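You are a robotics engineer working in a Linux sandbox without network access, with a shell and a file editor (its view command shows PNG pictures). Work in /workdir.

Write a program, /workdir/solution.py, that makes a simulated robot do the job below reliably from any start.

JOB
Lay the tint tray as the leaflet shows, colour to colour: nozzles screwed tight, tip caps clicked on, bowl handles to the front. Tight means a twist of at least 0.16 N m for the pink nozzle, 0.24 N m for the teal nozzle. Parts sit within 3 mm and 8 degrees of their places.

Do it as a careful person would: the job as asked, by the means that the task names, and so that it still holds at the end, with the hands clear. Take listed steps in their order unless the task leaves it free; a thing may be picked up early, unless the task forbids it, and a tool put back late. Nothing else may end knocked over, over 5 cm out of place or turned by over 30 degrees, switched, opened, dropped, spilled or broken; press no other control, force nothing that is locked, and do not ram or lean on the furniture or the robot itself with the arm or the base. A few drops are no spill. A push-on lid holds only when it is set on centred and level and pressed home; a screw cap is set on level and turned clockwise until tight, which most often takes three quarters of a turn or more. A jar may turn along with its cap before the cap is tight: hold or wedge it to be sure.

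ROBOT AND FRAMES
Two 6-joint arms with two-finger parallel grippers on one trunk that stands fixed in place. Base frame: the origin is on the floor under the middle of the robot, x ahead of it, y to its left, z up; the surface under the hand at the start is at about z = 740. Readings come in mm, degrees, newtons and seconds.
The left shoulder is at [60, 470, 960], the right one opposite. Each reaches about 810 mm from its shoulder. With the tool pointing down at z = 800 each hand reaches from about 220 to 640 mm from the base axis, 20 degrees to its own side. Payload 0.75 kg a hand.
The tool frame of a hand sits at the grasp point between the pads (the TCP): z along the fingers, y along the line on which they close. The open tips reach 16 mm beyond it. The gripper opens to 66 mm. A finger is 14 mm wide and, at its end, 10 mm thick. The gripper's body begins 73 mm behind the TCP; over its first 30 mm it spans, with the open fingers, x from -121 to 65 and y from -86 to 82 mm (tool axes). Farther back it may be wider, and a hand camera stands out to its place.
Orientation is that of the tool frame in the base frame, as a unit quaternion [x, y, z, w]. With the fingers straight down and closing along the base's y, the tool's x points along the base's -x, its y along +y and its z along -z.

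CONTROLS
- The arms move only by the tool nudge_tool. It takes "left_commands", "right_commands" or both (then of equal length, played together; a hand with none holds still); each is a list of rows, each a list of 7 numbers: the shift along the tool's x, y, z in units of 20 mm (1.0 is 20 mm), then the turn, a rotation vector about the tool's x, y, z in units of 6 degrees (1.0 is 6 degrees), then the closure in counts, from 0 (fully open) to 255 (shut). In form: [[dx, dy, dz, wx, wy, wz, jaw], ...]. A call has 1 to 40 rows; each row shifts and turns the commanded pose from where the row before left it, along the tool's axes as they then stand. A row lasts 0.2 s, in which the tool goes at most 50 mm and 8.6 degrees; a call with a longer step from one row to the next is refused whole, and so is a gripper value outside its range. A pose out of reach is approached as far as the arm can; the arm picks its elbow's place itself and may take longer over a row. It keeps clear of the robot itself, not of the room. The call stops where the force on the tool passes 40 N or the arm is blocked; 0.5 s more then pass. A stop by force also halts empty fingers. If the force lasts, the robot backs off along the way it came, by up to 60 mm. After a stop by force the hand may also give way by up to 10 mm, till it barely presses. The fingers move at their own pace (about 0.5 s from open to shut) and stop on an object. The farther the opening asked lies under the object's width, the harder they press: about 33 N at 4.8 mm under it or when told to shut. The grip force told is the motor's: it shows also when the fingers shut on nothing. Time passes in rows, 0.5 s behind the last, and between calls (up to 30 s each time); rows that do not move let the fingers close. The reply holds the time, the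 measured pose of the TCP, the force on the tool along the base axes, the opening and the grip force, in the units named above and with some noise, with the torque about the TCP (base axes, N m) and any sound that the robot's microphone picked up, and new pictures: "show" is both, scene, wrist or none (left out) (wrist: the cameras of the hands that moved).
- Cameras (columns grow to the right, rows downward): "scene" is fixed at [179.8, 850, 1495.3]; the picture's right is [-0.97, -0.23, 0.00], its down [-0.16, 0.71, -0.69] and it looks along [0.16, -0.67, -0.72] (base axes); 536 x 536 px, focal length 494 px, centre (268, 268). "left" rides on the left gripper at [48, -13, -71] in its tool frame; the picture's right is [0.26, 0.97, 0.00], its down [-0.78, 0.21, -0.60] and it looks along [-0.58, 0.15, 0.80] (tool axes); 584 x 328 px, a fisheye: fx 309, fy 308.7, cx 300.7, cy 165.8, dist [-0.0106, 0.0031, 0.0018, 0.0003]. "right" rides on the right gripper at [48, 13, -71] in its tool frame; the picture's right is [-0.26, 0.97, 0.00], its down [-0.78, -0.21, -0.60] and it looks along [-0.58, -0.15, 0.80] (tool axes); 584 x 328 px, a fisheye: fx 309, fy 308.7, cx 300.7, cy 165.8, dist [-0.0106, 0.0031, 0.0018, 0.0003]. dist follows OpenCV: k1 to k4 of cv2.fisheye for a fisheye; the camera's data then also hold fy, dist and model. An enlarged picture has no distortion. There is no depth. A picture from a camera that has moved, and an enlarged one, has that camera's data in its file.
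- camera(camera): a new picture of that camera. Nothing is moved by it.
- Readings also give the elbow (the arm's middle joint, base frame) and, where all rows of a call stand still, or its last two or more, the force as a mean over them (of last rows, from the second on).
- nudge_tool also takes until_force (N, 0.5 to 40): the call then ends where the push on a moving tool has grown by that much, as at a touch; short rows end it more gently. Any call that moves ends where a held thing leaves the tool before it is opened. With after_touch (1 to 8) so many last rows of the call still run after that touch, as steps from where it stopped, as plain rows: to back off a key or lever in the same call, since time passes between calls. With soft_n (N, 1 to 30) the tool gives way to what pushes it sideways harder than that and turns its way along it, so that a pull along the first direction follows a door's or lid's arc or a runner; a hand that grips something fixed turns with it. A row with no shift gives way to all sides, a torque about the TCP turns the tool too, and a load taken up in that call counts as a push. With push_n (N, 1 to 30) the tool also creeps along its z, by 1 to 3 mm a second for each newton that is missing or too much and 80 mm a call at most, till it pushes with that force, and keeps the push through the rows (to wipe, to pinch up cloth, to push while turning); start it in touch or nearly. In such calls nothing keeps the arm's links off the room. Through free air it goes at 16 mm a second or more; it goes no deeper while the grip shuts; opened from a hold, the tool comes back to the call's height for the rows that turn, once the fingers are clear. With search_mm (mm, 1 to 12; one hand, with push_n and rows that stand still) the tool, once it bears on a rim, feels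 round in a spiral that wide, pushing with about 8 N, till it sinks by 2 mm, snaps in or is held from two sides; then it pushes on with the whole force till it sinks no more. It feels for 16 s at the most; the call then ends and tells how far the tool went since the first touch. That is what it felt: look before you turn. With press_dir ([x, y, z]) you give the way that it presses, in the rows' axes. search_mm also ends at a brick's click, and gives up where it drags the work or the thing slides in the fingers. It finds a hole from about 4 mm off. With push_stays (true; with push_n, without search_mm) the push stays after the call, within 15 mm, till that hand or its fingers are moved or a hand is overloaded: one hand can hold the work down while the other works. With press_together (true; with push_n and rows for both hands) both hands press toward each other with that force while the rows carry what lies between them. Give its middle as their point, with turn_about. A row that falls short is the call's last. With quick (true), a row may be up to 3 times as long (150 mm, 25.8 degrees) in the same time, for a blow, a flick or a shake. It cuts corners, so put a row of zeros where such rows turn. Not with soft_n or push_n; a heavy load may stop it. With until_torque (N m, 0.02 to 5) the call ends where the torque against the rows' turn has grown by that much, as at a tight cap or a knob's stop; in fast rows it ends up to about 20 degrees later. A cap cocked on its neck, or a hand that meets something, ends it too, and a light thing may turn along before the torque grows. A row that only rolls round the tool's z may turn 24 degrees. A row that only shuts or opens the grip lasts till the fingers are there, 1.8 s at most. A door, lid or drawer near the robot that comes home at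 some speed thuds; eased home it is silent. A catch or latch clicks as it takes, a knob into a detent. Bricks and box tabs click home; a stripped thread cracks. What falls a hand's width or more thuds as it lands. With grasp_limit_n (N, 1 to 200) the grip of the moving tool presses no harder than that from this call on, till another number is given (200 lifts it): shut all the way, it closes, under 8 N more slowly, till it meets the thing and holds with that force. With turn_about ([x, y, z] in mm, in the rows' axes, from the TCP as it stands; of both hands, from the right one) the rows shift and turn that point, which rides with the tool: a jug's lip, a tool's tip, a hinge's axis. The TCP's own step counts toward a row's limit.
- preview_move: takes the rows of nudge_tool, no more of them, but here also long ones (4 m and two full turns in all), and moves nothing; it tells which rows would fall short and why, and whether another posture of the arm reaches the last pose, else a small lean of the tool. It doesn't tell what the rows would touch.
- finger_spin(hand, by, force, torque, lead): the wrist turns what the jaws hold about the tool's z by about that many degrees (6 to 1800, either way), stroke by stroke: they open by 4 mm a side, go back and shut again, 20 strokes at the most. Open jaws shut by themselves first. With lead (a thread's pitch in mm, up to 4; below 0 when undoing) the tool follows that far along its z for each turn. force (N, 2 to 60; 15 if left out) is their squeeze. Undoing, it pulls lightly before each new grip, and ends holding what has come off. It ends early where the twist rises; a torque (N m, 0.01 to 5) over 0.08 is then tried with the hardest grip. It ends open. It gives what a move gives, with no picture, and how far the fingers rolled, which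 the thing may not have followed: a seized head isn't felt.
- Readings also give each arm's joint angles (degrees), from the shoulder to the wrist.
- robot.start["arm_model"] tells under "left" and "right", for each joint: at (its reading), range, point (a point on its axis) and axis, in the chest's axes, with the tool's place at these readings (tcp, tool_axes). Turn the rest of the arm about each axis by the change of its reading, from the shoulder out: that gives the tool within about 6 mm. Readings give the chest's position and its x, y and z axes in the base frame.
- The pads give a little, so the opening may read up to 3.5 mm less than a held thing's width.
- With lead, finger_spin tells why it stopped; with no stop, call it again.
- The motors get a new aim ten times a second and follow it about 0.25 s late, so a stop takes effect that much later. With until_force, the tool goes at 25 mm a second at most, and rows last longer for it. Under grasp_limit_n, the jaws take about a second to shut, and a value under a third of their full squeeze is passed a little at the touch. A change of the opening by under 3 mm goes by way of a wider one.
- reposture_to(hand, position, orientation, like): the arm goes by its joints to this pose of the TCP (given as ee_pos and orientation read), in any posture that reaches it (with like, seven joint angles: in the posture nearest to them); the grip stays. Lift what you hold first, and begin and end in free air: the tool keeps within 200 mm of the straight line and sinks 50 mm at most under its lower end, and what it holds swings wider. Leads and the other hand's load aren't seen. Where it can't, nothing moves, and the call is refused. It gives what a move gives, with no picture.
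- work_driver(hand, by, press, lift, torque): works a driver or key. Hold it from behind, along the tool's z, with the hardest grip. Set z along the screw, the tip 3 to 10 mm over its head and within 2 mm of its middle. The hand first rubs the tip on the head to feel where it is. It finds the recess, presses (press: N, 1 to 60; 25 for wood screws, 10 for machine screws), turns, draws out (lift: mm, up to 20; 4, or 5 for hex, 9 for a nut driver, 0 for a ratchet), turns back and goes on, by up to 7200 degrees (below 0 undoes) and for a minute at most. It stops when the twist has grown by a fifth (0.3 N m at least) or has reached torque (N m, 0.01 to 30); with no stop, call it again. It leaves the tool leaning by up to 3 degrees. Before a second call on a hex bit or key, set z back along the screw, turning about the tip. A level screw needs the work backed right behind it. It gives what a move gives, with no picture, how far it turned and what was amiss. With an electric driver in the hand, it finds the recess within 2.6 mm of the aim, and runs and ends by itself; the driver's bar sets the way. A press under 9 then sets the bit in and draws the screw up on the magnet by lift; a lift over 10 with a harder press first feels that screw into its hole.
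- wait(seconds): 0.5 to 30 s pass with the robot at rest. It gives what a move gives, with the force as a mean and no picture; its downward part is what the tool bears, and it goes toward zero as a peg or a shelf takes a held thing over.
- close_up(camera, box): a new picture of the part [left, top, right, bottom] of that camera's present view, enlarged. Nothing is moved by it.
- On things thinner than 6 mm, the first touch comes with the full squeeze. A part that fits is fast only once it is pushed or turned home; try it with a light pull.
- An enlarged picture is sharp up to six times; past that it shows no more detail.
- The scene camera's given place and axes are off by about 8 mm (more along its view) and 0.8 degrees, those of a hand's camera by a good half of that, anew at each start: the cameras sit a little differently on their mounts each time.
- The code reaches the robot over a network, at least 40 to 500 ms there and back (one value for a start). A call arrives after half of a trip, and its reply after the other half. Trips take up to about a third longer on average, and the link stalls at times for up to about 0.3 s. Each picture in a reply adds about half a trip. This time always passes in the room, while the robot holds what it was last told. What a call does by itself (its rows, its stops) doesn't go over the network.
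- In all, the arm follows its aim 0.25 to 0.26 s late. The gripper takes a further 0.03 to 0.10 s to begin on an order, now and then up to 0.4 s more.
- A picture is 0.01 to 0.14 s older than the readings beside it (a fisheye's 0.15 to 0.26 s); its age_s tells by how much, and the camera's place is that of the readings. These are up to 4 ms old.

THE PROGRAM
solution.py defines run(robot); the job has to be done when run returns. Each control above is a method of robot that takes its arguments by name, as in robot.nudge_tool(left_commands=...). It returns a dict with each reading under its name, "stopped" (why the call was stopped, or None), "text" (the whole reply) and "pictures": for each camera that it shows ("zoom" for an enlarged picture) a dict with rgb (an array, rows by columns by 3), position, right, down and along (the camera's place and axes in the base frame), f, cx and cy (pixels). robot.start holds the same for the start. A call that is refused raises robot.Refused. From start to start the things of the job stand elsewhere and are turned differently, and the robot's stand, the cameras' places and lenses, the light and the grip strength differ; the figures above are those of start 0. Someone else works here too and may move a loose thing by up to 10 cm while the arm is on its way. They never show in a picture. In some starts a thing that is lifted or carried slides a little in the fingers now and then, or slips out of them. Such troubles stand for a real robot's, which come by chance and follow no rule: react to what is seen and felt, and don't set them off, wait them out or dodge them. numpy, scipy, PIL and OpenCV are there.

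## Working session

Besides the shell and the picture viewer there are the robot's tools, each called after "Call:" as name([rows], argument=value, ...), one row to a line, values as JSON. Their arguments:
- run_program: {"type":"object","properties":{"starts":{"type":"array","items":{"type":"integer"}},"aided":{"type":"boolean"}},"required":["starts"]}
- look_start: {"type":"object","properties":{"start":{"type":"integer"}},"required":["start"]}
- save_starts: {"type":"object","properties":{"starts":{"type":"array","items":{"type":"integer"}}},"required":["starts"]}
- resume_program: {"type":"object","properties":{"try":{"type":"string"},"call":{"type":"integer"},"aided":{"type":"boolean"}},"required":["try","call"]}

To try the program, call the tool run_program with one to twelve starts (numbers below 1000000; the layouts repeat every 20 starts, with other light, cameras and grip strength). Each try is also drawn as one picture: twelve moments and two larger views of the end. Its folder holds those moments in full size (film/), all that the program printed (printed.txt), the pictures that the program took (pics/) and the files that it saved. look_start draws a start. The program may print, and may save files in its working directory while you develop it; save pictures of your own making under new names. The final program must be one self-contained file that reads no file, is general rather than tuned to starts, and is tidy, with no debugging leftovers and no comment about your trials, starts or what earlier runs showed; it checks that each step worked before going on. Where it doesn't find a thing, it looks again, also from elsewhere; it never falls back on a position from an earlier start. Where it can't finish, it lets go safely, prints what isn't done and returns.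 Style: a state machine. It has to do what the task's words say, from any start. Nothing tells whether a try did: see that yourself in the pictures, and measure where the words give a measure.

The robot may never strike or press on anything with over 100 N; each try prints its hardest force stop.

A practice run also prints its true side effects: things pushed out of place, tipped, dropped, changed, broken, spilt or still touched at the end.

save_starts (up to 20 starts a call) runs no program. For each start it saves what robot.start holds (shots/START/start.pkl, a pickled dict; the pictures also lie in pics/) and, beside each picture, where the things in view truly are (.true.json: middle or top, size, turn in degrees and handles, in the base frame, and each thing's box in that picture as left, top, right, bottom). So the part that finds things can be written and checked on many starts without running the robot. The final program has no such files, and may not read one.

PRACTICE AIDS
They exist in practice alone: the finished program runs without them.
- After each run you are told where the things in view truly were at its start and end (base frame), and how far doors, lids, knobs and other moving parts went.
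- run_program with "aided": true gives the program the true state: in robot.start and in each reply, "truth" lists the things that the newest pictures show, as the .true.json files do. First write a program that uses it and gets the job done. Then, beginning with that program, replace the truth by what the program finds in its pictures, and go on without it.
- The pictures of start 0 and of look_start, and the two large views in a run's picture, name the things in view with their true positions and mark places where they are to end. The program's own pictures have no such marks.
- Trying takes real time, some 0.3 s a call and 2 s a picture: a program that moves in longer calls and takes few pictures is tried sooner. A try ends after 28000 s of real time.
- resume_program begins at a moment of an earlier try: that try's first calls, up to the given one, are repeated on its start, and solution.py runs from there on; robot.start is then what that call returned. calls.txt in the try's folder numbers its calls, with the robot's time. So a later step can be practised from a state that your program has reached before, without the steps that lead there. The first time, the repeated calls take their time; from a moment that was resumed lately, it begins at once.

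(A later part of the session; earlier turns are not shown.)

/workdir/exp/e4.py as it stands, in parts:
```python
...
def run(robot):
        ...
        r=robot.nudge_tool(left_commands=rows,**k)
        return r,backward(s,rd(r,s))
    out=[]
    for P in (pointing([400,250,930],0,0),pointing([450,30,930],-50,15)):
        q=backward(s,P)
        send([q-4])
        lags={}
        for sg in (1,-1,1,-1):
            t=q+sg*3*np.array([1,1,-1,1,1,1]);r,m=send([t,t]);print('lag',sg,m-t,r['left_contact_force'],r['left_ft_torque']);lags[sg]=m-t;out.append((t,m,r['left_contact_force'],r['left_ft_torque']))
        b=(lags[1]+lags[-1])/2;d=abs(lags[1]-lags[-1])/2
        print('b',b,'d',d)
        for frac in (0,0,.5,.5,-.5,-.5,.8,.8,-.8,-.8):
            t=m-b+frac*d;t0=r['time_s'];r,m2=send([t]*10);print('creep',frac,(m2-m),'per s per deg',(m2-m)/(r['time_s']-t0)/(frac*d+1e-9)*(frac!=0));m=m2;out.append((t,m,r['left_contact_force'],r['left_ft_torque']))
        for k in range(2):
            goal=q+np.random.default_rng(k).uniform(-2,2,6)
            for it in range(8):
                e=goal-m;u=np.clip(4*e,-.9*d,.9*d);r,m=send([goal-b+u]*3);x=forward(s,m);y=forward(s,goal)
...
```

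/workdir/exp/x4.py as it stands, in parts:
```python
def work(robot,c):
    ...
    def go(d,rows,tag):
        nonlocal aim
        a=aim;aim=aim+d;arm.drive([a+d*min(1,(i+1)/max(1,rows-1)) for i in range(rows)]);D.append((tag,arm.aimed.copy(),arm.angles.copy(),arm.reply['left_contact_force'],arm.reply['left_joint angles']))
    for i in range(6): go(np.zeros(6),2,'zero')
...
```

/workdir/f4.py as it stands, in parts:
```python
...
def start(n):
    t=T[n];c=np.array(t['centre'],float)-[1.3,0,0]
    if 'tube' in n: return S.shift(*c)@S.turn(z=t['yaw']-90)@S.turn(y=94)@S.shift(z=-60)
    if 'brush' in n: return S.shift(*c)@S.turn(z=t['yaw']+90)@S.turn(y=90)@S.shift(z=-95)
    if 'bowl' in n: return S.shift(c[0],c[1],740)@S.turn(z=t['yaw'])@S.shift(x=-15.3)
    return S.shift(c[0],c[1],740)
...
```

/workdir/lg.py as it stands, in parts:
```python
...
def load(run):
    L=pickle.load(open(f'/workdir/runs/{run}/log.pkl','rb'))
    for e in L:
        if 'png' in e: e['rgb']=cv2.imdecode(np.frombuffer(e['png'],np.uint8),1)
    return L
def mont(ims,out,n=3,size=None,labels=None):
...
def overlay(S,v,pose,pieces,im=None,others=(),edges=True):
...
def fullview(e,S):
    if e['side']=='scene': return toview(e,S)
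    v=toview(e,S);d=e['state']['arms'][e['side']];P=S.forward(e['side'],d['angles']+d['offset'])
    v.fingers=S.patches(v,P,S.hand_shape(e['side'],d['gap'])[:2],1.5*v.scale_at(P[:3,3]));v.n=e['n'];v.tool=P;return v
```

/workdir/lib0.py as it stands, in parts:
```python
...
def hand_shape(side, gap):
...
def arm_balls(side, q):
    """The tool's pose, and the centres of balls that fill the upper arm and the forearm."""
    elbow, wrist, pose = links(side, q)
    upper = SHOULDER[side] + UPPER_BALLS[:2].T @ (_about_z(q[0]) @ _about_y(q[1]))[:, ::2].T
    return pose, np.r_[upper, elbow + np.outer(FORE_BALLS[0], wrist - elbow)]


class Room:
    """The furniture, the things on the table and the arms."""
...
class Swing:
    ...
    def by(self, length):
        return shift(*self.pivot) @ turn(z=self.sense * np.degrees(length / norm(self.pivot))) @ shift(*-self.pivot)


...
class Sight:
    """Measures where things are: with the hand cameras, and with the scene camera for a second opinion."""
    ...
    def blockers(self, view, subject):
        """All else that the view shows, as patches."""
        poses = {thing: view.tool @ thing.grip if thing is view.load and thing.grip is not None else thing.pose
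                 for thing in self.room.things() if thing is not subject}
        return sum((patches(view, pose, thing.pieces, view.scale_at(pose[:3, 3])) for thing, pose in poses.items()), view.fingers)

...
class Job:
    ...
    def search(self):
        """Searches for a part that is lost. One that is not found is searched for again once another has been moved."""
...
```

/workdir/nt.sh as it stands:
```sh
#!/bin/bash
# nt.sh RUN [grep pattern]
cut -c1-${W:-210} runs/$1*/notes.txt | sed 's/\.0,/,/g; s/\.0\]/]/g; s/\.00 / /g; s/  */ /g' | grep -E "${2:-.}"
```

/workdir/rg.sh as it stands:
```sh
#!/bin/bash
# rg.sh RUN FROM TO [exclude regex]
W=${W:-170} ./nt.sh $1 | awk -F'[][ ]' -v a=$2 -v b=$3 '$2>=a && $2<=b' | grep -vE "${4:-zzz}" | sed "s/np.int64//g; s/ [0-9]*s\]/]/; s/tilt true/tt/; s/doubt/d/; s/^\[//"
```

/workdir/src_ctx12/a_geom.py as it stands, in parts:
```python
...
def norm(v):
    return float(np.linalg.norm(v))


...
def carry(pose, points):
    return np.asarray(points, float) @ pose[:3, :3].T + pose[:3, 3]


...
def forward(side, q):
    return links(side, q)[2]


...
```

View /workdir/runs/039_start100/film.png

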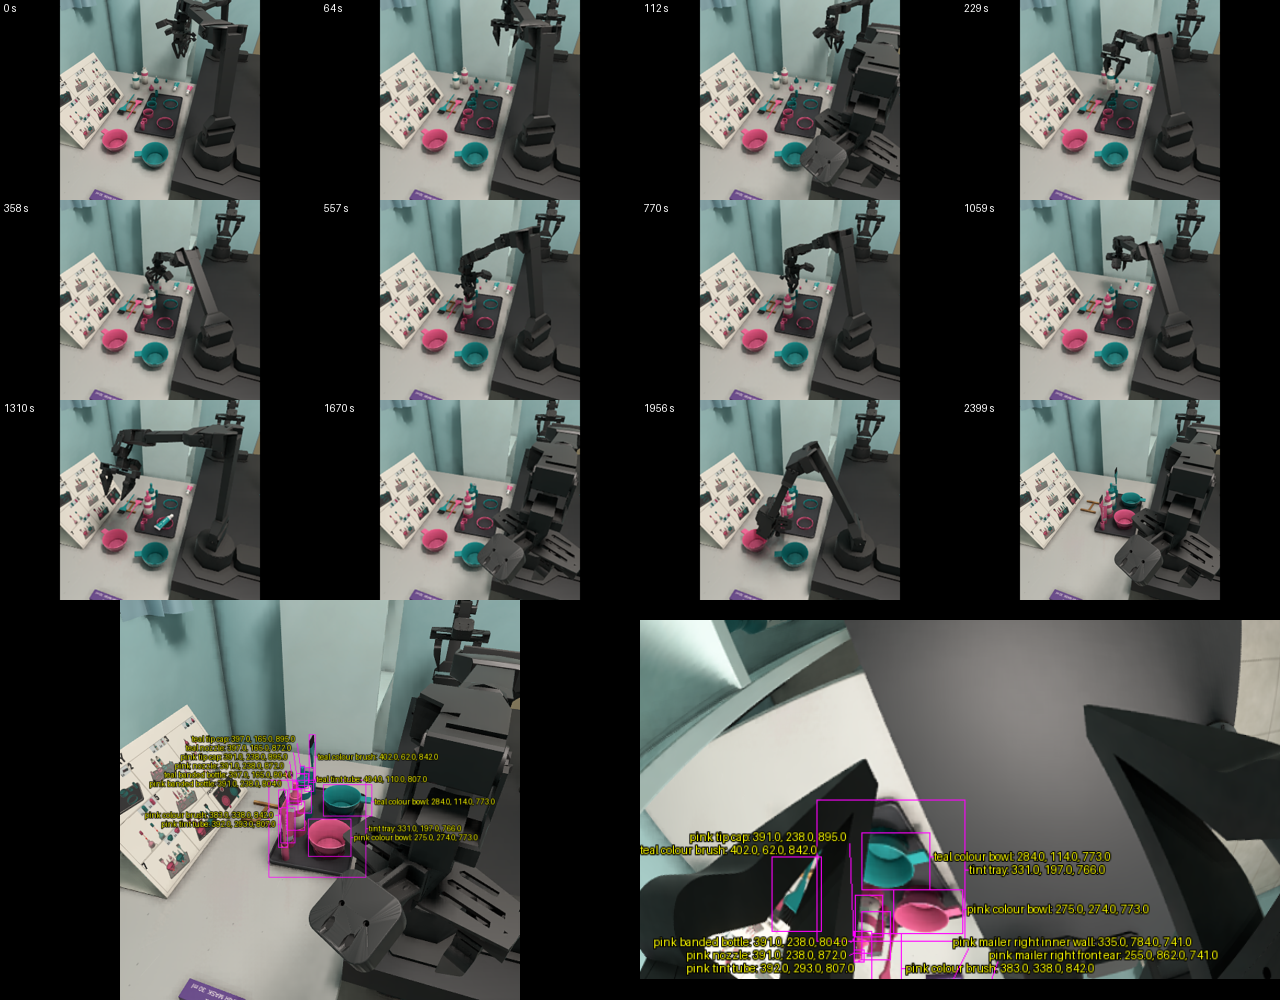

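```bash
cd /workdir && export OMP_NUM_THREADS=1 OPENBLAS_NUM_THREADS=1; ./rg.sh 039_start100 850 942 'cand|find|weak' | cut -c1-150 | grep -v 'fit tray\|fit teal' | head -40; cat > t14.py <<'E'
import sys,numpy as np,lib0 as S
from lg import *
L=load(sys.argv[1]);a,b=map(int,sys.argv[2:4])
np.set_printoptions(precision=0,suppress=True,linewidth=200)
print({e['tag'] for e in L})
for e in L:
    if e['tag'] not in('fit','view') and a<=e.get('n',0)<=b: print({k:(np.round(v) if isinstance(v,(list,np.ndarray)) and np.size(v)<8 else '..') if not isinstance(v,(int,str,float)) else v for k,v in e.items()});break
E
python t14.py 039_start100 856 900; sed -n '857,880p' runs/039_start100/calls.txt | cut -c1-220
```

```text
850] placed teal tube True -0.02
850] STATE choose teal tube
850] STATE plan pink tube
850] PLAN pink tube [('left', 41, (135), 14.9, array([ 14., -110., 33.])), ('left', 9, (180), 6.4, array([ 110., -215., 16.])), ('left', 0, np
850] STATE pick pink tube
854] fit pink tube OK n [29] sup 1 moved [0.61 0.79 0.78] 9.3deg d 2.0 err [-7.82 3.25 1.43] tt 94 mine 94.5
858] fit pink tube OK n [32] sup 0.94 moved [ 0.28 -0.26 0.26] 1.7deg d 2.1 err [-7.54 2.99 1.69] tt 94 mine 94.9
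862] text: stopped in row 2 (left hand): the force on the tool passed its limit at 40 N (the readings are from after the stop); the commanded pose is 
868] text: stopped in row 2 (left hand): the force on the tool passed its limit at 40 N (the readings are from after the stop); the commanded pose is 
874] miss [-0.48 2.02 -6.41] 25
875] text: stopped in row 1 (left hand): the force on the tool passed its limit at 40 N (the readings are from after the stop); the commanded pose is 
877] gap 0.30
877] TROUBLE the fingers did not close on the pink tube 
877] STATE recover pink tube
886] text: stopped in row 2 (left hand): the force on the tool passed its limit at 40 N (the readings are from after the stop); the commanded pose is 
889] text: stopped in row 2 (left hand): the force on the tool passed its limit at 40 N (the readings are from after the stop); the commanded pose is 
892] text: stopped in row 2 (left hand): the force on the tool passed its limit at 40 N (the readings are from after the stop); the commanded pose is 
894] text: stopped in row 2 (left hand): the force on the tool passed its limit at 40 N (the readings are from after the stop); the commanded pose is 
896] text: stopped in row 2 (left hand): the force on the tool passed its limit at 40 N (the readings are from after the stop); the commanded pose is 
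906] fit pink tube OK n [41 55 44] sup 1 moved [-1.31 0.52 -0.06] 8.3deg d 1.9 err [-7.85 2.51 1.63] tt 94 mine 94.6
906] STATE choose pink tube
906] STATE plan pink tube
906] PLAN pink tube [('left', 42, (135), 14.6, array([-68., 132., 33.])), ('left', 3, (0), 6.1, array([ 110., -215., 16.])), ('left', 0, np.int6
906] STATE pick pink tube
909] fit pink tube OK n [47] sup 0.98 moved [-0.12 0.11 -0.04] 1.8deg d 2.0 err [-7.97 2.63 1.6 ] tt 94 mine 94.4
911] fit pink tube OK n [36] sup 1 moved [ 1.35 -0.42 0.5 ] 8.7deg d 1.9 err [-6.62 2.21 2.1 ] tt 94 mine 94.5
915] fit pink tube OK n [42] sup 0.98 moved [ 0.08 -0.34 0.47] 1.2deg d 1.9 err [-6.54 1.86 2.57] tt 94 mine 94.7
927] miss [-7.66 -0.36 -6.28] 24
927] TROUBLE the fingers do not get round the pink tube 
927] STATE recover pink tube
941] fit pink tube OK n [47 55 41] sup 1 moved [-1.24 0.95 -0.34] 5.9deg d 2.0 err [-7.78 2.82 2.23] tt 94 mine 94.8
941] STATE choose pink tube
941] STATE plan pink tube
941] PLAN pink tube [('left', 37, (315), 14.9, array([-68., 132., 33.])), ('left', 3, (0), 6.3, array([ 110., -215., 16.])), ('left', 0, np.int6
941] STATE pick pink tube
{'view', 'fit', 'send', 'call'}
{'tag': 'call', 'n': 856, 'name': 'nudge_tool', 'args': '..', 'reply': '..'}
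857 1560.5 s nudge_tool
858 1560.6 s close_up
859 1561.8 s nudge_tool
860 1562.9 s nudge_tool
861 1564.0 s nudge_tool
862 1565.3 s nudge_tool
863 1566.2 s reposture_to
864 1567.2 s nudge_tool
865 1568.3 s nudge_tool
866 1569.4 s nudge_tool
867 1570.4 s nudge_tool
868 1571.8 s nudge_tool
869 1572.6 s reposture_to
870 1573.8 s nudge_tool
871 1574.9 s nudge_tool
872 1576.0 s nudge_tool
873 1577.0 s nudge_tool
874 1578.1 s nudge_tool
875 1579.3 s nudge_tool
876 1580.1 s reposture_to
877 1581.4 s nudge_tool
878 1582.5 s nudge_tool
879 1583.9 s nudge_tool
880 1585.1 s nudge_tool
```

```bash
cd /workdir && export OMP_NUM_THREADS=1 OPENBLAS_NUM_THREADS=1; cat > t14.py <<'E'
import sys,numpy as np,lib0 as S
from lg import *
L=load(sys.argv[1]);a,b=map(int,sys.argv[2:4]);s=sys.argv[4]
np.set_printoptions(precision=0,suppress=True,linewidth=200)
for e in L:
    if e['tag']=='call' and a<=e['n']<=b and e['name']!='close_up':
        r=e['reply']
        print(e['n'],e['name'][:5],np.array(r[s+'_ee_pos']),'F',np.array(r[s+'_contact_force']),'q',np.delete(r[s+'_joint angles'],2),'gap',round(r[s+'_finger_gap']),'STOP' if r['stopped'] else '')
E
python t14.py 039_start100 852 898 left; echo; python t14.py 039_start101 231 240 right;  ./rg.sh 039_start101 225 242 'cand|find|weak' | cut -c1-130
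```

```text
853 nudge [251. -33. 806.] F [-17.  28.   4.] q [ 59.  63.  40.  28.  95. 147.] gap 34 
855 nudge [248. -33. 797.] F [-15.  23.   5.] q [ 59.  65.  40.  29.  95. 147.] gap 34 
856 nudge [243. -31. 784.] F [-15.  21.   4.] q [ 59.  67.  39.  32.  95. 146.] gap 34 
857 nudge [237. -30. 775.] F [ 5. -9.  3.] q [ 58.  68.  40.  34.  96. 145.] gap 34 
859 nudge [237. -30. 775.] F [ 6. -6.  7.] q [ 58.  68.  40.  35.  96. 145.] gap 34 
860 nudge [237. -30. 775.] F [-11.  25.  11.] q [ 58.  68.  39.  35.  96. 145.] gap 34 
861 nudge [237. -30. 775.] F [-7. 22. 12.] q [ 58.  69.  39.  35.  96. 144.] gap 34 
862 nudge [231. -32. 776.] F [-8. 11.  2.] q [ 59.  69.  38.  36.  97. 144.] gap 34 STOP
863 repos [231. -32. 777.] F [-16.  25.   4.] q [ 59.  69.  38.  36.  97. 144.] gap 34 
864 nudge [232. -31. 775.] F [ 14. -19.   9.] q [ 58.  69.  38.  36.  97. 144.] gap 33 
865 nudge [232. -31. 775.] F [ 0.  2. 12.] q [ 58.  69.  38.  36.  97. 144.] gap 33 
866 nudge [232. -31. 775.] F [-2.  4. 12.] q [ 58.  69.  38.  36.  97. 144.] gap 33 
867 nudge [231. -32. 775.] F [-1.  3. 10.] q [ 58.  69.  38.  36.  97. 144.] gap 33 
868 nudge [231. -31. 775.] F [ 3. -5. -1.] q [ 59.  69.  38.  36.  97. 145.] gap 34 STOP
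869 repos [231. -31. 775.] F [-14.  21.   2.] q [ 59.  69.  38.  35.  97. 145.] gap 34 
870 nudge [232. -32. 775.] F [ 12. -16.   8.] q [ 58.  69.  38.  36.  97. 144.] gap 33 
871 nudge [232. -32. 775.] F [-17.  24.  11.] q [ 58.  69.  38.  36.  97. 144.] gap 33 
872 nudge [232. -32. 775.] F [-15.  22.  10.] q [ 58.  69.  38.  36.  97. 144.] gap 33 
873 nudge [232. -32. 775.] F [-15.  21.  11.] q [ 59.  69.  38.  36.  97. 144.] gap 33 
874 nudge [232. -32. 775.] F [-15.  21.  10.] q [ 59.  69.  38.  36.  97. 144.] gap 33 
875 nudge [234. -31. 776.] F [ 5. -7. -1.] q [ 58.  69.  38.  35.  97. 145.] gap 20 STOP
876 repos [234. -31. 776.] F [-12.  22.   1.] q [ 58.  69.  38.  35.  97. 145.] gap 20 
877 nudge [235. -31. 777.] F [-0.  1. 10.] q [ 58.  69.  37.  35.  97. 145.] gap 0 
878 nudge [237. -32. 778.] F [ 4. -4.  2.] q [ 58.  69.  37.  35.  97. 145.] gap 0 
879 nudge [237. -32. 778.] F [  7. -12.  -1.] q [ 58.  69.  37.  35.  97. 145.] gap 34 
880 nudge [247. -30. 784.] F [ 3. -5. -8.] q [ 57.  69.  37.  35.  97. 145.] gap 34 
881 nudge [246. -31. 786.] F [-3.  4. -8.] q [ 57.  68.  37.  35.  98. 145.] gap 34 
882 nudge [246. -32. 789.] F [-6.  9. -6.] q [ 58.  68.  36.  35.  98. 145.] gap 34 
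883 nudge [256. -32. 803.] F [-8. 10. -5.] q [ 57.  68.  34.  34. 100. 146.] gap 34 
884 nudge [255. -34. 805.] F [-10.  16.   4.] q [ 57.  68.  33.  34. 100. 146.] gap 34 
885 nudge [255. -32. 802.] F [-19.  29.   4.] q [ 57.  68.  34.  34. 100. 146.] gap 34 
886 nudge [261. -34. 810.] F [ 15. -20.  -2.] q [ 56.  68.  32.  35. 101. 146.] gap 34 STOP
887 repos [260. -34. 810.] F [-15.  20.  -1.] q [ 56.  68.  32.  35. 100. 146.] gap 34 
888 nudge [266. -33. 816.] F [-22.  30.   4.] q [ 56.  68.  31.  35. 101. 146.] gap 34 
889 nudge [268. -36. 825.] F [ 11. -17.   0.] q [ 56.  68.  29.  35. 102. 147.] gap 34 STOP
890 repos [269. -37. 832.] F [-16.  23.   2.] q [ 56.  68.  29.  35. 103. 147.] gap 34 
891 nudge [267. -35. 824.] F [-2.  2.  8.] q [ 56.  68.  30.  35. 102. 147.] gap 34 
892 nudge [268. -36. 830.] F [ 10. -13.   0.] q [ 56.  68.  29.  35. 103. 147.] gap 34 STOP
893 repos [270. -38. 838.] F [-21.  30.   2.] q [ 56.  67.  28.  35. 103. 148.] gap 34 
894 nudge [270. -38. 838.] F [-6.  7. -1.] q [ 56.  67.  28.  35. 103. 148.] gap 34 STOP
895 repos [271. -38. 842.] F [-18.  25.   0.] q [ 56.  67.  27.  35. 104. 148.] gap 34 
896 nudge [269. -37. 834.] F [-12.  19.   0.] q [ 56.  68.  28.  35. 103. 147.] gap 34 STOP
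897 repos [270. -37. 835.] F [-16.  24.  -2.] q [ 56.  67.  28.  35. 103. 147.] gap 34 
898 nudge [269. -37. 834.] F [-10.  14.  12.] q [ 56.  68.  28.  35. 103. 147.] gap 34 

231 repos [471. 155. 870.] F [-14. -20.  -3.] q [ 55.  66.  30.  11.  35. -17.] gap 30 
232 nudge [471. 155. 870.] F [ 1.  1. -3.] q [ 55.  66.  30.  11.  35. -17.] gap 30 
233 nudge [471. 155. 870.] F [-14. -16.  -2.] q [ 55.  66.  30.  11.  35. -17.] gap 47 
234 nudge [470. 150. 878.] F [-4. -5. -8.] q [ 55.  65.  30.  11.  38. -18.] gap 47 
235 nudge [469. 148. 882.] F [22. 30. -4.] q [ 55.  64.  30.  11.  39. -18.] gap 47 
236 nudge [467. 145. 879.] F [-15. -22.  -3.] q [ 55.  64.  31.  11.  40. -18.] gap 47 STOP
237 repos [466. 145. 880.] F [-16. -21.  -3.] q [ 55.  64.  30.  11.  41. -18.] gap 47 
238 nudge [468. 146. 881.] F [ 3.  5. -5.] q [ 54.  64.  30.  11.  40. -18.] gap 47 
239 nudge [464. 138. 891.] F [19. 28. -3.] q [ 54.  60.  36.  11.  39. -18.] gap 47 
240 nudge [462. 136. 889.] F [24. 32. -2.] q [ 54.  59.  38.  12.  38. -18.] gap 47 
225] miss [0.23 0.32 0.98] 10
230] pushed [15.2 20. 0.2] [475.37 155.96 874.72]
231] HOP 0 0 height 6.94
236] text: stopped in row 2 (right hand): the force on the tool passed its limit at 40 N (the readings are from after the stop); t
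242] fit tray OK n [142] sup 0.96 moved [-0.27 -0.34 -0.02] 0.2deg d 0.7 err [3.51 1.87 0.04] tt 0 mine 0.1
```

```bash
cd /workdir && export OMP_NUM_THREADS=1 OPENBLAS_NUM_THREADS=1; grep -n "JOINT_LOW\|JOINT_HIGH" src/a_geom.py | head; grep -n "def within_range" -A4 src/a_geom.py; W=200 ./nt.sh 039_start100 calibrated; cat > t15.py <<'E'
import sys,glob,numpy as np,lib0 as S,dbg
from lg import *
np.set_printoptions(precision=1,suppress=True,linewidth=200)
L=load('039_start100')
for n in (874,927):
    r=[e for e in L if e['tag']=='call' and e['n']==n][0]['reply']
    e=[e for e in L if e['tag']=='view' and e['n']<=n][-1];st=e['state']
    room=S.Room();by={t.name:t for t in [room.tray,room.rest]+room.parts};room.corner=st['corner']
    for k,d in st['things'].items(): vars(by[k]).update(d)
    import lay;room.arms=[lay.A(S,'left'),lay.A(S,'right')]
    q=np.delete(r['left_joint angles'],2)*[-1,1,1,1,1,1]+st['arms']['left']['offset']
    print(n,np.delete(r['left_joint angles'],2),q,S.forward('left',q)[:3,3],r['left_contact_force'],r['text'][:100].replace('\n',' '),dbg.why(S,room,room.arms[0],q,34,[by['pink tube']]))
    pose,c=S.arm_balls('left',q)
    for nm,pc in zip(dbg.HN,S.hand_shape('left',34)):
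        P=S.carry(pose,pc.points);print('   ',nm,P.min(0),P.max(0))
E
python t15.py; for s in 100 101 102 103 104 108 109 112 113 114 115; do echo -n "$s: "; W=100 ./nt.sh 039_start$s ' miss ' | awk '{print}' | python -c "
import sys,re,numpy as np
v=[np.linalg.norm([float(x) for x in re.search(r'miss \[(.*?)\]',l).group(1).split()]) for l in sys.stdin];print(len(v),np.sort(v)[-4:].round(1))"; done
```

```text
97:JOINT_LOW = np.array([-150.0, -95.0, 18.0, -160.0, 8.0, -168.0])
98:JOINT_HIGH = np.array([150.0, 68.0, 160.0, 160.0, 120.0, 168.0])
141:    return ((q > JOINT_LOW - slack) & (q < JOINT_HIGH + slack)).all(axis=-1)
139:def within_range(q, slack=0.0):
140-    """Whether postures are well inside the joints' ranges and away from singular ones."""
141-    return ((q > JOINT_LOW - slack) & (q < JOINT_HIGH + slack)).all(axis=-1)
142-
143-
[19 48s] calibrated left 7 [-1.5 0.19 -0.03 -3. 2.74 0.61] err [-12.24 -0.66 0. ] tilt true 0 mine 0.0
[38 92s] calibrated right 6 [-0.04 -0.16 0.01 -1.22 1.92 0.56] err [-8.55 2.92 0. ] tilt true 0 mine 0.0
100: 79 [1.6 6.3 6.7 9.9]
101: 62 [1.5 1.5 2.2 3.5]
102: 58 [1.2 1.4 2.1 2.1]
103: 63 [1.5 1.5 1.6 1.8]
104: 72 [1.4 1.4 1.5 3.6]
108: 64 [1.9 4.1 5.3 6.3]
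109: 67 [2.9 4.2 4.9 6.2]
112: 89 [1.5 1.5 2.1 5.5]
113: 78 [1.5 1.5 1.5 1.6]
114: 81 [1.7 2.2 2.3 6.4]
115: 69 [1.6 1.7 1.7 2.3]Traceback (most recent call last):
  File "/workdir/t15.py", line 12, in <module>
    print(n,np.delete(r['left_joint angles'],2),q,S.forward('left',q)[:3,3],r['left_contact_force'],r['text'][:100].replace('\n',' '),dbg.why(S,room,room.arms[0],q,34,[by['pink tube']]))
                                                                                                    ~^^^^^^^^
KeyError: 'text'
```

```bash
cd /workdir && export OMP_NUM_THREADS=1 OPENBLAS_NUM_THREADS=1; sed -i "s/,r\['text'\]\[:100\].replace('\\\\n',' ')//" t15.py; python t15.py; python -c "
import pickle,glob
s=pickle.load(open(glob.glob('shots/*/start.pkl')[0],'rb'));m=s['arm_model']['left'];print([j['range'] for j in (m['joints'] if 'joints' in m else m)])" 2>&1 | tail -1 | cut -c1-300; ./rg.sh 039_start100 510 548 'cand|find' | grep -i "pink tip cap\|swivel" | cut -c1-140;  ./rg.sh 039_start100 721 724 'cand|find' | grep -i "bowl" | cut -c1-140
```

```text
874 [ 58.6  69.2  38.   35.5  96.9 144.4] [-59.3  69.4  38.   32.5  99.6 145. ] [227.6 -19.7 771.8] [-14.8, 20.6, 10.0] (np.float64(5.733291556039148), 'fingA-table')
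    fingA [228.8 -51.2 745.7] [308.8   7.7 809.2]
    fingB [201.2 -50.9 770.4] [257.4   8.  855.1]
    rail [206.8 -58.  763.4] [359.8   5.1 905.2]
    wrist [268.  -73.4 822.8] [399.6  10.3 958.9]
    cam [264.2 -92.8 796.2] [305.  -54.6 837. ]
    bracket [272.3   7.  825.6] [341.6  92.  894.8]
927 [ 54.9  55.7  67.   45.9  73.8 135.8] [-55.6  55.9  67.   42.9  76.5 136.4] [230.8 -13.7 771.4] [-7.8, 22.2, 17.3] (np.float64(-2.2528948676401797), 'rail-tray')
    fingA [232.1 -30.4 745.7] [313.4  28.5 808.2]
    fingB [205.1 -34.8 770.8] [262.9  24.1 855. ]
    rail [206.6 -33.7 758.8] [364.9  42.7 905.8]
    wrist [265.5 -29.2 817.7] [405.1  72.9 956.8]
    cam [276.4 -64.7 801.5] [321.5 -21.9 844.3]
    bracket [248.3  45.9 804.9] [332.1 130.1 883.9]
TypeError: string indices must be integers, not 'str'
512] fit pink tip cap OK n [36] sup 1 moved [-0.42 0.81 -1.01] 0.1deg d 1.1 err [-8.76 3.06 -1.11] tt 0 mine 0.3
523] swivel 18 0.51
523] fit pink tip cap DENIED n [2] sup 0.06 moved [-0.32 -0.25 0. ] 0.0deg d 0.5 err [-8.61 4.37 -1.35] tt 0 mine 0.1
523] STATE place pink tip cap
525] fit pink tip cap weak n [3] sup 0.20 moved [-1.1 -1.27 0.01] 0.0deg d 0.6 err [-9.66 4.08 -2.36] tt 1 mine 0.4
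526] swivel 17 0.47
526] fit pink tip cap DENIED n [4] sup 0.13 moved [-0.78 -0.91 0.01] 0.0deg d 0.5 err [-9.84 4.29 -2.36] tt 1 mine 0.4
530] swivel 10 0.33
530] fit pink tip cap DENIED n [7] sup 0.26 moved [-1.32 -1.51 0. ] 0.0deg d 0.4 err [-9.75 4.13 -2.73] tt 0 mine 0.4
532] TROUBLE the pink tip cap is not seen well in the fingers 
532] STATE recover pink tip cap
539] STATE choose pink tip cap
539] STATE plan pink tip cap
539] PLAN pink tip cap [('left', 30, (0), 4, 'F')]
539] STATE place pink tip cap
541] fit pink tip cap weak n [3] sup 0.25 moved [-1.33 -1.55 0.01] 0.0deg d 0.6 err [-9.9 4.93 -1.94] tt 1 mine 0.8
542] swivel 15 0.44
542] fit pink tip cap DENIED n [8] sup 0.27 moved [-0.82 -0.96 0.01] 0.0deg d 0.5 err [-10.08 5.15 -1.94] tt 1 mine 0.8
546] swivel 12 0.40
546] fit pink tip cap DENIED n [3] sup 0.11 moved [-1.1 -1.27 0.01] 0.0deg d 0.5 err [-9.79 4.54 -2.29] tt 1 mine 0.8
548] TROUBLE the pink tip cap is not seen well in the fingers 
548] STATE recover pink tip cap
723] fit pink bowl DENIED n [3] sup 0.09 moved [-0.22 -0.01 -0.01] 0.1deg d 3.5 err [-10.22 5.06 -0.62] tt 0 mine 0.4
723] fit pink bowl DENIED n [7] sup 0.22 moved [2.91 6.19 0.08] 6.0deg d 2.5 err [-10.22 5.06 -0.62] tt 0 mine 0.4
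723] TROUBLE the pink bowl is not where it was 
```

```bash
cd /workdir && export OMP_NUM_THREADS=1 OPENBLAS_NUM_THREADS=1; cat > ov2.py <<'E'
"""ov2.py OUT SIZE COLS RUN part calls...: last fit of this part only"""
import sys,numpy as np,cv2,lib0 as S
from lg import *
room=S.Room();by={t.name:t for t in [room.tray,room.rest]+room.parts};ims=[];want=[]
for a in sys.argv[4:]:
    if 'start' in a: L=load(a);continue
    if a in by: t=by[a];continue
    n=int(a);want.append(n)
    e=next(e for e in L if e['tag']=='view' and e['n']==abs(n));v=fullview(e,S);im=v.rgb.copy()
    for k,d in e['state']['things'].items(): vars(by[k]).update(d)
    if n>0:
        f=[f for f in L if f['tag']=='fit' and n in f['views'] and f['name']==t.name][-1]
        overlay(S,v,f['pose'],t.pieces,im,S.Sight.blockers(type("X",(),dict(room=room)),v,t))
    ims.append(im)
mont(ims,'pics/'+sys.argv[1]+'.png',int(sys.argv[3]),int(sys.argv[2]),want)
E
./rg.sh 039_start104 470 503 'cand|find' | grep -i "pink tip cap" | cut -c1-140; python ov2.py t 380 4 039_start100 'pink tip cap' 512 523 530 'pink bowl' 723 039_start104 'pink tip cap' 474 -474 481 -481
```

```text
471] fit pink tip cap DENIED n [7] sup 0.21 moved [-0.1 -0.17 0.06] 0.0deg d 0.4 err [ 0.2 -2.48 -1.49] tt 0 mine 0.4
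471] STATE place pink tip cap
473] fit pink tip cap DENIED n [4] sup 0.24 moved [-0.5 -0.84 -0. ] 0.0deg d 0.5 err [ 2.62 -0.71 -1.93] tt 0 mine 0.2
474] fit pink tip cap DENIED n [2] sup 0.06 moved [-0.19 -0.33 0. ] 0.0deg d 0.5 err [ 2.45 -0.4 -2.02] tt 0 mine 0.2
479] fit pink tip cap DENIED n [5] sup 0.16 moved [ 0.01 -0.11 0.03] 0.1deg d 0.4 err [ 1.88 -0.98 -2.15] tt 0 mine 0.3
483] TROUBLE the pink tip cap is not seen well in the fingers 
483] STATE recover pink tip cap
490] STATE choose pink tip cap
490] STATE plan pink tip cap
490] PLAN pink tip cap [('left', 30, (0), 4, 'F')]
490] STATE place pink tip cap
492] fit pink tip cap DENIED n [3] sup 0.19 moved [-0.07 -0.15 0.01] 0.0deg d 0.5 err [ 2.65 -1.3 -2.01] tt 0 mine 0.3
493] fit pink tip cap DENIED n [6] sup 0.19 moved [-0.05 -0.16 0.02] 0.0deg d 0.4 err [ 2.27 -1.13 -2.1 ] tt 0 mine 0.3
497] fit pink tip cap DENIED n [5] sup 0.18 moved [-0.46 -0.76 -0. ] 0.0deg d 0.4 err [ 2.21 -1.56 -2.02] tt 1 mine 0.7
502] TROUBLE the pink tip cap is not seen well in the fingers 
502] STATE recover pink tip capTraceback (most recent call last):
  File "/workdir/ov2.py", line 9, in <module>
    e=next(e for e in L if e['tag']=='view' and e['n']==abs(n));v=fullview(e,S);im=v.rgb.copy()
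StopIteration
```

```bash
cd /workdir && export OMP_NUM_THREADS=1 OPENBLAS_NUM_THREADS=1; python ov2.py t 380 4 039_start100 'pink tip cap' 512 523 530 'pink bowl' 723 039_start104 'pink tip cap' 471 -471 479 -479; grep -n "def cap_shape" -A8 src/c_shapes.py; sed -n '/^def outline/,/^class Fit/p' src/b_view.py
```

```text
70:def cap_shape(colour):
71-    return [turned(colour, (6.05, 0), (6.05, 17), (5.2, 18))]
72-
73-
74-def tube_shape(colour):
75-    def section(z):
76-        t = (z - 24) / 96
77-        return ring(12.2 - 10.7 * t, z, across=12.2 + 6.6 * t)
78-
def outline(view, pose, pieces, others=(), spacing=6.0):
    """The visible colour borders of a thing: its points, their pixels, their normals and colours."""
    own = patches(view, pose, pieces)
    found = [(np.zeros((0, 3)), np.zeros((0, 2)), np.zeros((0, 2)), np.zeros(0))]
    for patch in own:
        point, spot, normal = patch.border(spacing)
        colour, place = np.full(len(point), patch.colour), carry(pose, point)
        rest = [other for other in own if other is not patch]
        if patch.colour == PLAIN:
            for other in rest:
                if other.colour in (PINK, TEAL):
                    joint = other.piece.distance(point) < 0.2
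                    colour[joint & other.covers(spot + 2.0 * normal, -1.0) & other.behind(place)] = other.colour
            normal = -normal
        elif patch.colour != DARK and not patch.piece.bore:
            inward = patch.piece.points.mean(axis=0) - point
            place = carry(pose, point + 1.2 * inward / np.linalg.norm(inward, axis=1)[:, None])
        keep = view.inside(spot) & (colour != PLAIN)
        for other in rest + list(others):
            if not keep.any():
                break
            if other.colour == patch.colour != PLAIN:
                keep &= ~other.covers(spot + 2.0 * normal, other.slack + 0.5)
            keep &= ~other.hides(place, spot - 2.0 * normal)
        found.append((point[keep], spot[keep], normal[keep], colour[keep]))
    return [np.concatenate(column) for column in zip(*found)]


def find_edges(view, spot, normal, colour, reach):
    """How far along each normal the picture's colour border lies, and whether there is one."""
    offsets = np.arange(-reach - 3.0, reach + 4.0)
    pixels = spot[:, None] + normal[:, None] * offsets[None, :, None]
    dark = (colour == DARK)[:, None]
    profile = np.where(dark, -sample(view.whiteness, pixels), sample(view.redness, pixels) * colour[:, None])
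    fall = -gaussian_filter1d(profile, 1.0, axis=1, order=1)[:, 2:-2]
    inner, outer, offsets = profile[:, 1:-5], profile[:, 5:-1], offsets[2:-2]
    peak = (fall[:, 1:-1] >= fall[:, :-2]) & (fall[:, 1:-1] > fall[:, 2:])
    peak &= np.where(dark, inner > 0.9 * outer, (inner > 12) & (outer < 0.55 * inner + 2))
    merit = np.where(peak, np.minimum(fall[:, 1:-1], 15) * np.exp(-0.5 * (offsets[1:-1] / (0.8 * reach)) ** 2), 0)
    k, rows = merit.argmax(axis=1) + 1, np.arange(len(spot))
    before, top, after = fall[rows, k - 1], fall[rows, k], fall[rows, k + 1]
    offset = offsets[k] + 0.5 * (before - after) / np.minimum(before - 2 * top + after, -1e-6)
    return offset, (merit.max(axis=1) > 2) & view.inside(spot + normal * offset[:, None])


class Fit:
```

View /workdir/pics/t.png

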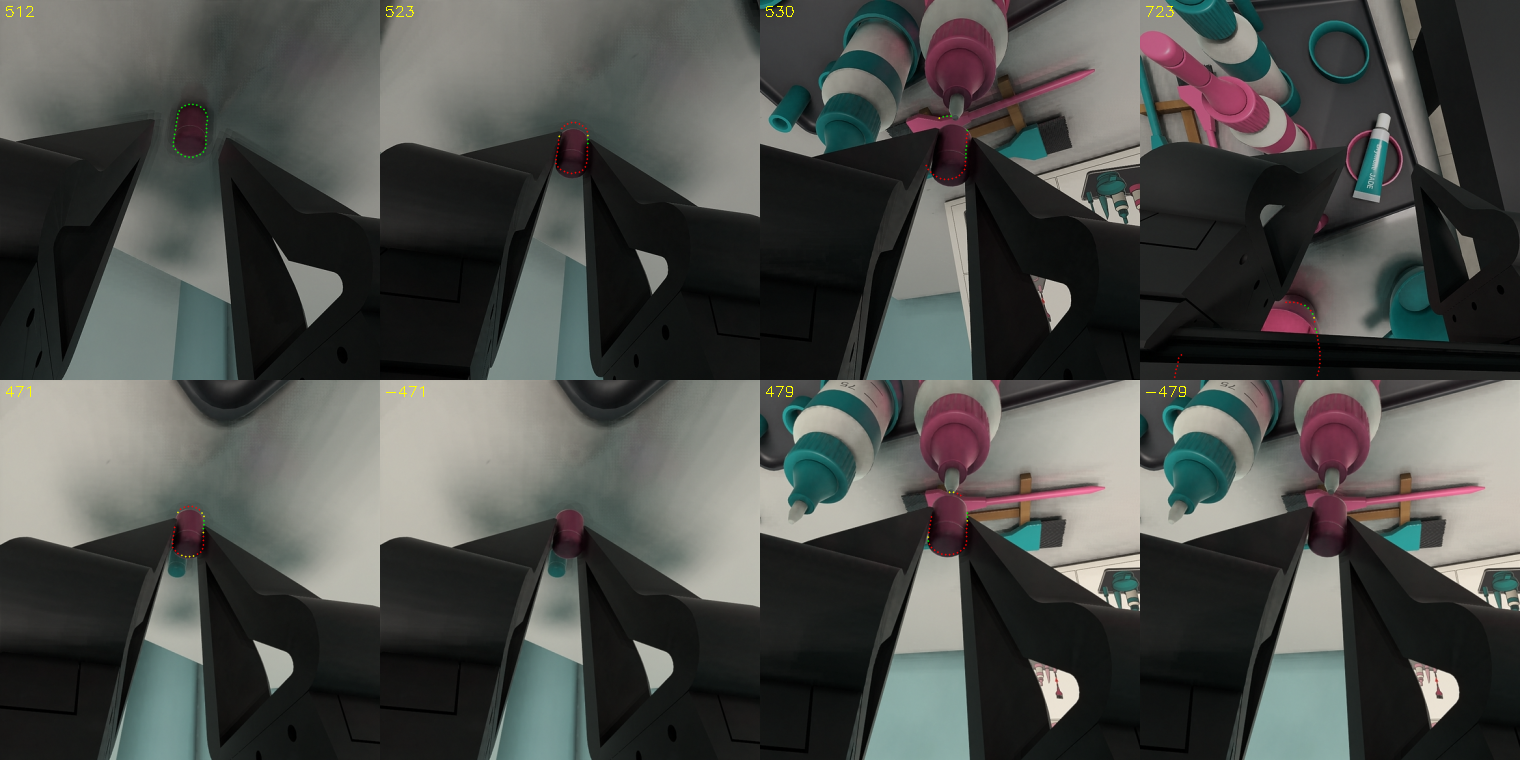

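```bash
cd /workdir && export OMP_NUM_THREADS=1 OPENBLAS_NUM_THREADS=1; python -c "
import pickle,glob
s=pickle.load(open(glob.glob('shots/*/start.pkl')[0],'rb'));m=s['arm_model']['left'];print({k:(v['range'] if isinstance(v,dict) and 'range' in v else str(v)[:300]) for k,v in m.items()})" | cut -c1-700; for r in 108 109 112 114; do W=100 ./nt.sh 039_start$r ' miss ' | python -c "
import sys,re,numpy as np
from lg import *
L=load('039_start$r')
for l in sys.stdin:
    v=np.array([float(x) for x in re.search(r'miss \[(.*?)\]',l).group(1).split()]);n=int(re.search(r'\[(\d+)',l).group(1))
    if np.linalg.norm(v)>4:
        e=[e for e in L if e['tag']=='call' and e['n']==n][0];s='left' if 'left_commands' in e['args'] else 'right';r=e['reply']
        print($r,n,v.round(1),s,np.round(r[s+'_ee_pos']),np.delete(r[s+'_joint angles'],2).round(),np.round(r[s+'_contact_force']))
"; done; for r in 108 109 112 115; do W=170 ./nt.sh 039_start$r 'PLAN|TROUBLE' | sed 's/np.int64//g; s/array//g' | grep -B1 -A1 TROUBLE | cut -c1-170; done
```

```text
{'at': '[61.55, 24.42, 0.0, 57.88, 0.14, 98.55, 61.43]', 'range': '[[-175.0, 175.0], [-104.0, 70.0], [0.0, 0.0], [2.0, 178.0], [-175.0, 175.0], [-105.0, 126.0], [-175.0, 175.0]]', 'point': '[[60.0, 470.0, -48.0], [60.0, 470.0, 0.0], [60.0, 470.0, 0.0], [144.9, 313.3, 248.5], [239.3, 139.0, 275.3], [286.5, 51.9, 288.7], [285.6, 53.1, 184.0]]', 'axis': '[[0.0, 0.0, -1.0], [0.8792, 0.4764, 0.0], [0.0, 0.0, 0.0], [0.8792, 0.4764, 0.0], [-0.4721, 0.8713, -0.1339], [0.8794, 0.4761, -0.0024], [0.0092, -0.0119, 0.9999]]', 'slides': '[False, False, False, False, False, False, False]', 'tcp': '[284.8, 54.3, 89.0]', 'tool_axes': '[[-1.0, 0.0017, 0.0084], [0.0018, 0.9999, 0.0119], [-0.0084, 0.0119, -0.9
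108 615 [-2.9  0.4 -4.4] right [  65. -193. 1082.] [ 90. -15. 102.  -2.  94.  -2.] [ 0.  0. -0.]
108 720 [ 2.1  3.4 -4.9] right [  65. -193. 1082.] [ 90. -15. 102.  -2.  94.  -2.] [-1. -0. -1.]
108 843 [-2.1 -1.7 -3. ] right [  65. -193. 1082.] [ 90. -15. 102.  -2.  94.  -2.] [-0.  0.  0.]
109 559 [-4.4 -0.6 -2.1] right [  57. -190. 1085.] [ 91. -16. 102.  -0.  92.   3.] [0. 0. 0.]
109 596 [-4.9 -2.1 -3.3] right [  58. -191. 1081.] [ 91. -15. 102.  -1.  92.   3.] [1. 5. 1.]
109 669 [-1.9 -0.2 -3.7] right [  58. -192. 1084.] [ 91. -16. 102.  -1.  93.   3.] [ 1. -0. -0.]
112 1117 [-2.2 -3.7 -3.4] right [  50. -194. 1081.] [ 89. -16. 103.   4.  93.  -4.] [ 0. -0. -1.]
114 1121 [ 0.2  2.3 -6. ] right [  51. -194. 1082.] [ 88. -16. 103.   5.  93.  -1.] [-1.  2. -0.]
[1066 1699s] PLAN pink bowl [('left', 5, (285), 6.2, 'F')]
[1093 1748s] TROUBLE the pink bowl sits askew in the fingers 
[1102 1771s] PLAN pink bowl [('left', 8, (0), 4.3, ([190., 220., 0.])), ('left', 6, (75), 2.5, 'F')]
[541 1049s] PLAN pink tube [('left', 52, (135), 13.5, ([ 165., -240., 16.])), ('left', 14, (0), 3.6, 'F')]
[560 1107s] TROUBLE the fingers did not close on the pink tube 
[575 1144s] PLAN pink tube [('left', 47, (330), 11.6, ([ 135., -238., 16.])), ('left', 14, (0), 3.7, 'F')]
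--
[851 1598s] PLAN teal brush [('left', 23, (0), 4.2, 'F')]
[877 1660s] TROUBLE the teal brush sits askew in the fingers 
[889 1682s] PLAN teal brush [('left', 59, (0), 3.7, ([ 60., 140., 7.])), ('left', 14, (180), 1.5, 'F')]
[949 1757s] TROUBLE the teal brush is not seen where it was put 
[956 1776s] PLAN teal brush [('left', 28, (180), 4.7, 'F')]
[1061 1772s] PLAN pink tube [('left', 30, (0), 1.5, 'F')]
[1087 1809s] TROUBLE the left arm was stopped: stopped in row 8 (left hand): the held thing left the tool; the commanded pose is now the measured one 
[1099 1831s] PLAN pink tube [('left', 24, (180), 7, ([ 4., -38., 33.])), ('left', 14, (0), 3, 'F')]
--
[1271 2088s] PLAN teal brush [('left', 19, (180), 4.4, 'F')]
[1341 2192s] TROUBLE the teal brush is not seen where it was put 
[1350 2225s] PLAN teal brush [('right', 7, (195), 3.5, 'F')]
[499 916s] PLAN pink nozzle [('left', 4, (225), 3.2, 'F')]
[503 930s] TROUBLE the pink nozzle is not where it was 
[512 954s] PLAN pink nozzle [('left', 4, (150), 3, 'F')]
--
[668 1240s] PLAN teal tip cap [('right', 3, (180), 2.8, 'F')]
[677 1261s] TROUBLE the teal tip cap is not where it was 
[692 1291s] PLAN teal tip cap [('right', 3, (180), 2.9, 'F')]
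[700 1309s] TROUBLE the teal tip cap is not where it was 
[712 1331s] PLAN teal tip cap [('right', 4, (150), 2.7, 'F')]
```

```bash
cd /workdir && export OMP_NUM_THREADS=1 OPENBLAS_NUM_THREADS=1; ./rg.sh 039_start112 1296 1351 'cand|find|weak|fit tray|miss|fit pink|fit teal (tube|bo|no|ti)' | cut -c1-190 | head -36; echo; ./rg.sh 039_start109 872 957 'cand|find|weak|fit tray|miss|fit pink|fit teal (tube|bo|no|ti)' | cut -c1-190 | head -44
```

```text
1297] fit teal brush OK n [56] sup 0.92 moved [10.38 0.83 -0.08] 7.4deg d 3.8 err [ 0.42 -1.37 3.72] tt 8 mine 7.1
1299] fit teal brush OK n [81] sup 0.69 moved [ 0.06 -0.22 -0. ] 0.1deg d 1.0 err [-0.45 -2.1 3.62] tt 8 mine 7.3
1301] tie 88 0.97 [-0.95 1.56 -0. 0. -0. -0.12]
1301] cross [89 69] [116 88] foot moved [ 2.58 -2.55 1.03] hand off [-0.08 0.03 -0.3 ] d 1.76 err [-1.35 -2.13 3.62] tt 8 mine 7.3 err [-0.36 -3.2
1309] fit teal brush OK n [89] sup 0.87 moved [-0.14 0.14 -0.03] 0.2deg d 0.9 err [ 0.68 -2.86 4.05] tt 1 mine 1.3
1311] tie 92 0.97 [-0.88 1.63 -0. 0. 0. -0.14]
1311] cross [85 88] [102 103] foot moved [-3.19 6.26 0.22] hand off [ 0.29 0.03 -0.55] d 2.47 err [ 0.81 -2.92 4.16] tt 1 mine 1.3 err [-0.51 -0.1
1330] pushed [ 0.1 -1.4 7.4] [452.33 -37.12 916.52]
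1331] HOP 0 0 height 2.93
1332] fit teal brush OK n [68] sup 0.80 moved [ 0.99 -0.12 0.07] 0.7deg d 1.3 err [-1.59 -0.82 4.2 ] tt 3 mine 0.5
1333] tie 116 0.99 [-0.81 1.71 -0. 0. -0. -0.1 ]
1333] cross [71 70] [91 89] foot moved [ 1.4 3.61 -0.2 ] hand off [ 0.29 0.1 -0.25] d 2.86 err [-1.59 -0.82 4.2 ] tt 3 mine 0.5 err [-1.08 0.76 
1335] text: heard: thud
1341] fit teal brush DENIED n [1] sup 0.01 moved [-0.84 1.55 -0.04] 0.5deg d 2.7 err [68.7 36.38 71.33] tt 109 mine 0.6
1341] fit teal brush DENIED n [1] sup 0.01 moved [-0.14 3. -0.05] 0.7deg d 10.1 err [68.7 36.38 71.33] tt 109 mine 0.6
1341] TROUBLE the teal brush is not seen where it was put 
1341] STATE recover teal brush
1350] fit teal brush DENIED n [2 7 3] sup 0.08 moved [ 0.48 -3.42 -0.09] 2.0deg d 2.8 err [70.94 36.28 70.41] tt 109 mine 0.1
1350] seated? teal brush 10 0.07
1350] STATE choose teal brush
1350] STATE plan teal brush
1350] PLAN teal brush [('right', 7, (195), 3.5, 'F')]
1350] STATE pick teal brush

873] fit teal brush OK n [59] sup 0.55 moved [ 0.03 -0.17 0.07] 0.2deg d 1.3 err [ 1.92 -1.25 1.1 ] tt 0 mine 0.2
875] fit teal brush OK n [54] sup 0.64 moved [-2.72 0.27 4.41] 5.4deg d 6.8 err [-0.92 -1.82 5.62] tt 0 mine 5.3
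877] tie 59 0.52 [ 0.62 -0.7 -0. 0. 0. 0.37]
877] cross [52 5] [91 99] foot moved [9.16 0.93 0.16] hand off [ 0.18 -0.34 0.19] d 2.29 err [-1.01 -1.75 5.31] tt 0 mine 5.3 err [ 2.95 -1.19 5.8
877] TROUBLE the teal brush sits askew in the fingers 
877] STATE recover teal brush
889] STATE choose teal brush
889] STATE plan teal brush
889] PLAN teal brush [('left', 59, (0), 3.7, array([ 60., 140., 7.])), ('left', 14, (180), 1.5, 'F')]
889] STATE place teal brush
891] fit teal brush OK n [54] sup 0.76 moved [-0.1 -0.02 0.07] 0.2deg d 1.3 err [2.21 0.67 2.63] tt 4 mine 0.0
893] fit teal brush OK n [52] sup 0.74 moved [-0.04 -0.14 0.27] 1.0deg d 1.0 err [2.36 0.37 3.17] tt 4 mine 1.1
895] tie 120 0.53 [ 0.65 -0.14 0. -0. 0. 0.11]
895] cross [56 0] [71 97] foot moved [0.66 1.55 1.12] hand off [-0.47 0.06 0.04] d 5.98 err [3.16 1.27 2.96] tt 4 mine 1.0 err [3.34 1.33 4.09] til
897] fit teal brush OK n [52] sup 0.78 moved [0.06 0. 0.11] 0.1deg d 1.0 err [2.69 0.6 2.27] tt 3 mine 0.2
899] tie 116 0.51 [ 0.54 -0.15 -0. -0. 0. 0.02]
899] cross [55 0] [ 67 101] foot moved [-0.24 1.74 0.78] hand off [-0.35 -0.05 0.06] d 6.10 err [2.96 0.6 3.25] tt 3 mine 0.2 err [2.73 0.68 4.02
910] pushed [5.5 3. 9.4] [397.16 341.08 914.1 ]
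911] HOP 0 0 height 46.35
914] fit teal brush OK n [56] sup 0.84 moved [-0.08 -0.19 3.44] 1.6deg d 8.7 err [3.32 0.81 3.7 ] tt 3 mine 0.8
916] tie 116 0.52 [ 0.62 -0.09 0. -0. 0. 0.12]
916] cross [55 0] [ 68 101] foot moved [ 0.07 -0.36 0.27] hand off [-0.12 0.05 0.11] d 5.88 err [3.21 0.8 3.78] tt 3 mine 0.8 err [3.31 0.44 4.05
938] pushed [4.5 2.8 9.5] [395.56 338.68 894.33]
939] HOP 1 0 height 30.06
940] fit teal brush OK n [19] sup 0.45 moved [ 0.38 0.02 -0. ] 0.1deg d 1.3 err [ 3.45 -1.15 -16.04] tt 3 mine 0.6
941] tie 111 0.50 [ 0.59 -0.07 0. 0. -0. 0.08]
941] cross [19 0] [ 42 100] foot moved [ 0.38 0.48 -0.39] hand off [ 0.14 -0.04 -0.02] d 7.01 err [ 3.45 -1.15 -16.04] tt 3 mine 0.6 err [ 3.41 
949] fit teal brush DENIED n [0] sup 0 moved [ 0. 0. -0.] 0.0deg d 3.0 err [ 11.64 -39.81 85.88] tt 99 mine 0.0
949] fit teal brush DENIED n [0] sup 0 moved [ 0. 0. -0.] 0.0deg d 12.0 err [ 11.64 -39.81 85.88] tt 99 mine 0.0
949] TROUBLE the teal brush is not seen where it was put 
949] STATE recover teal brush
956] fit teal brush DENIED n [2 0 0] sup 0.01 moved [-2.12 -0.24 0.09] 0.7deg d 4.2 err [ 11.74 -39.87 85.89] tt 99 mine 0.1
956] STATE choose teal brush
956] STATE plan teal brush
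956] PLAN teal brush [('left', 28, (180), 4.7, 'F')]
956] STATE pick teal brush
```

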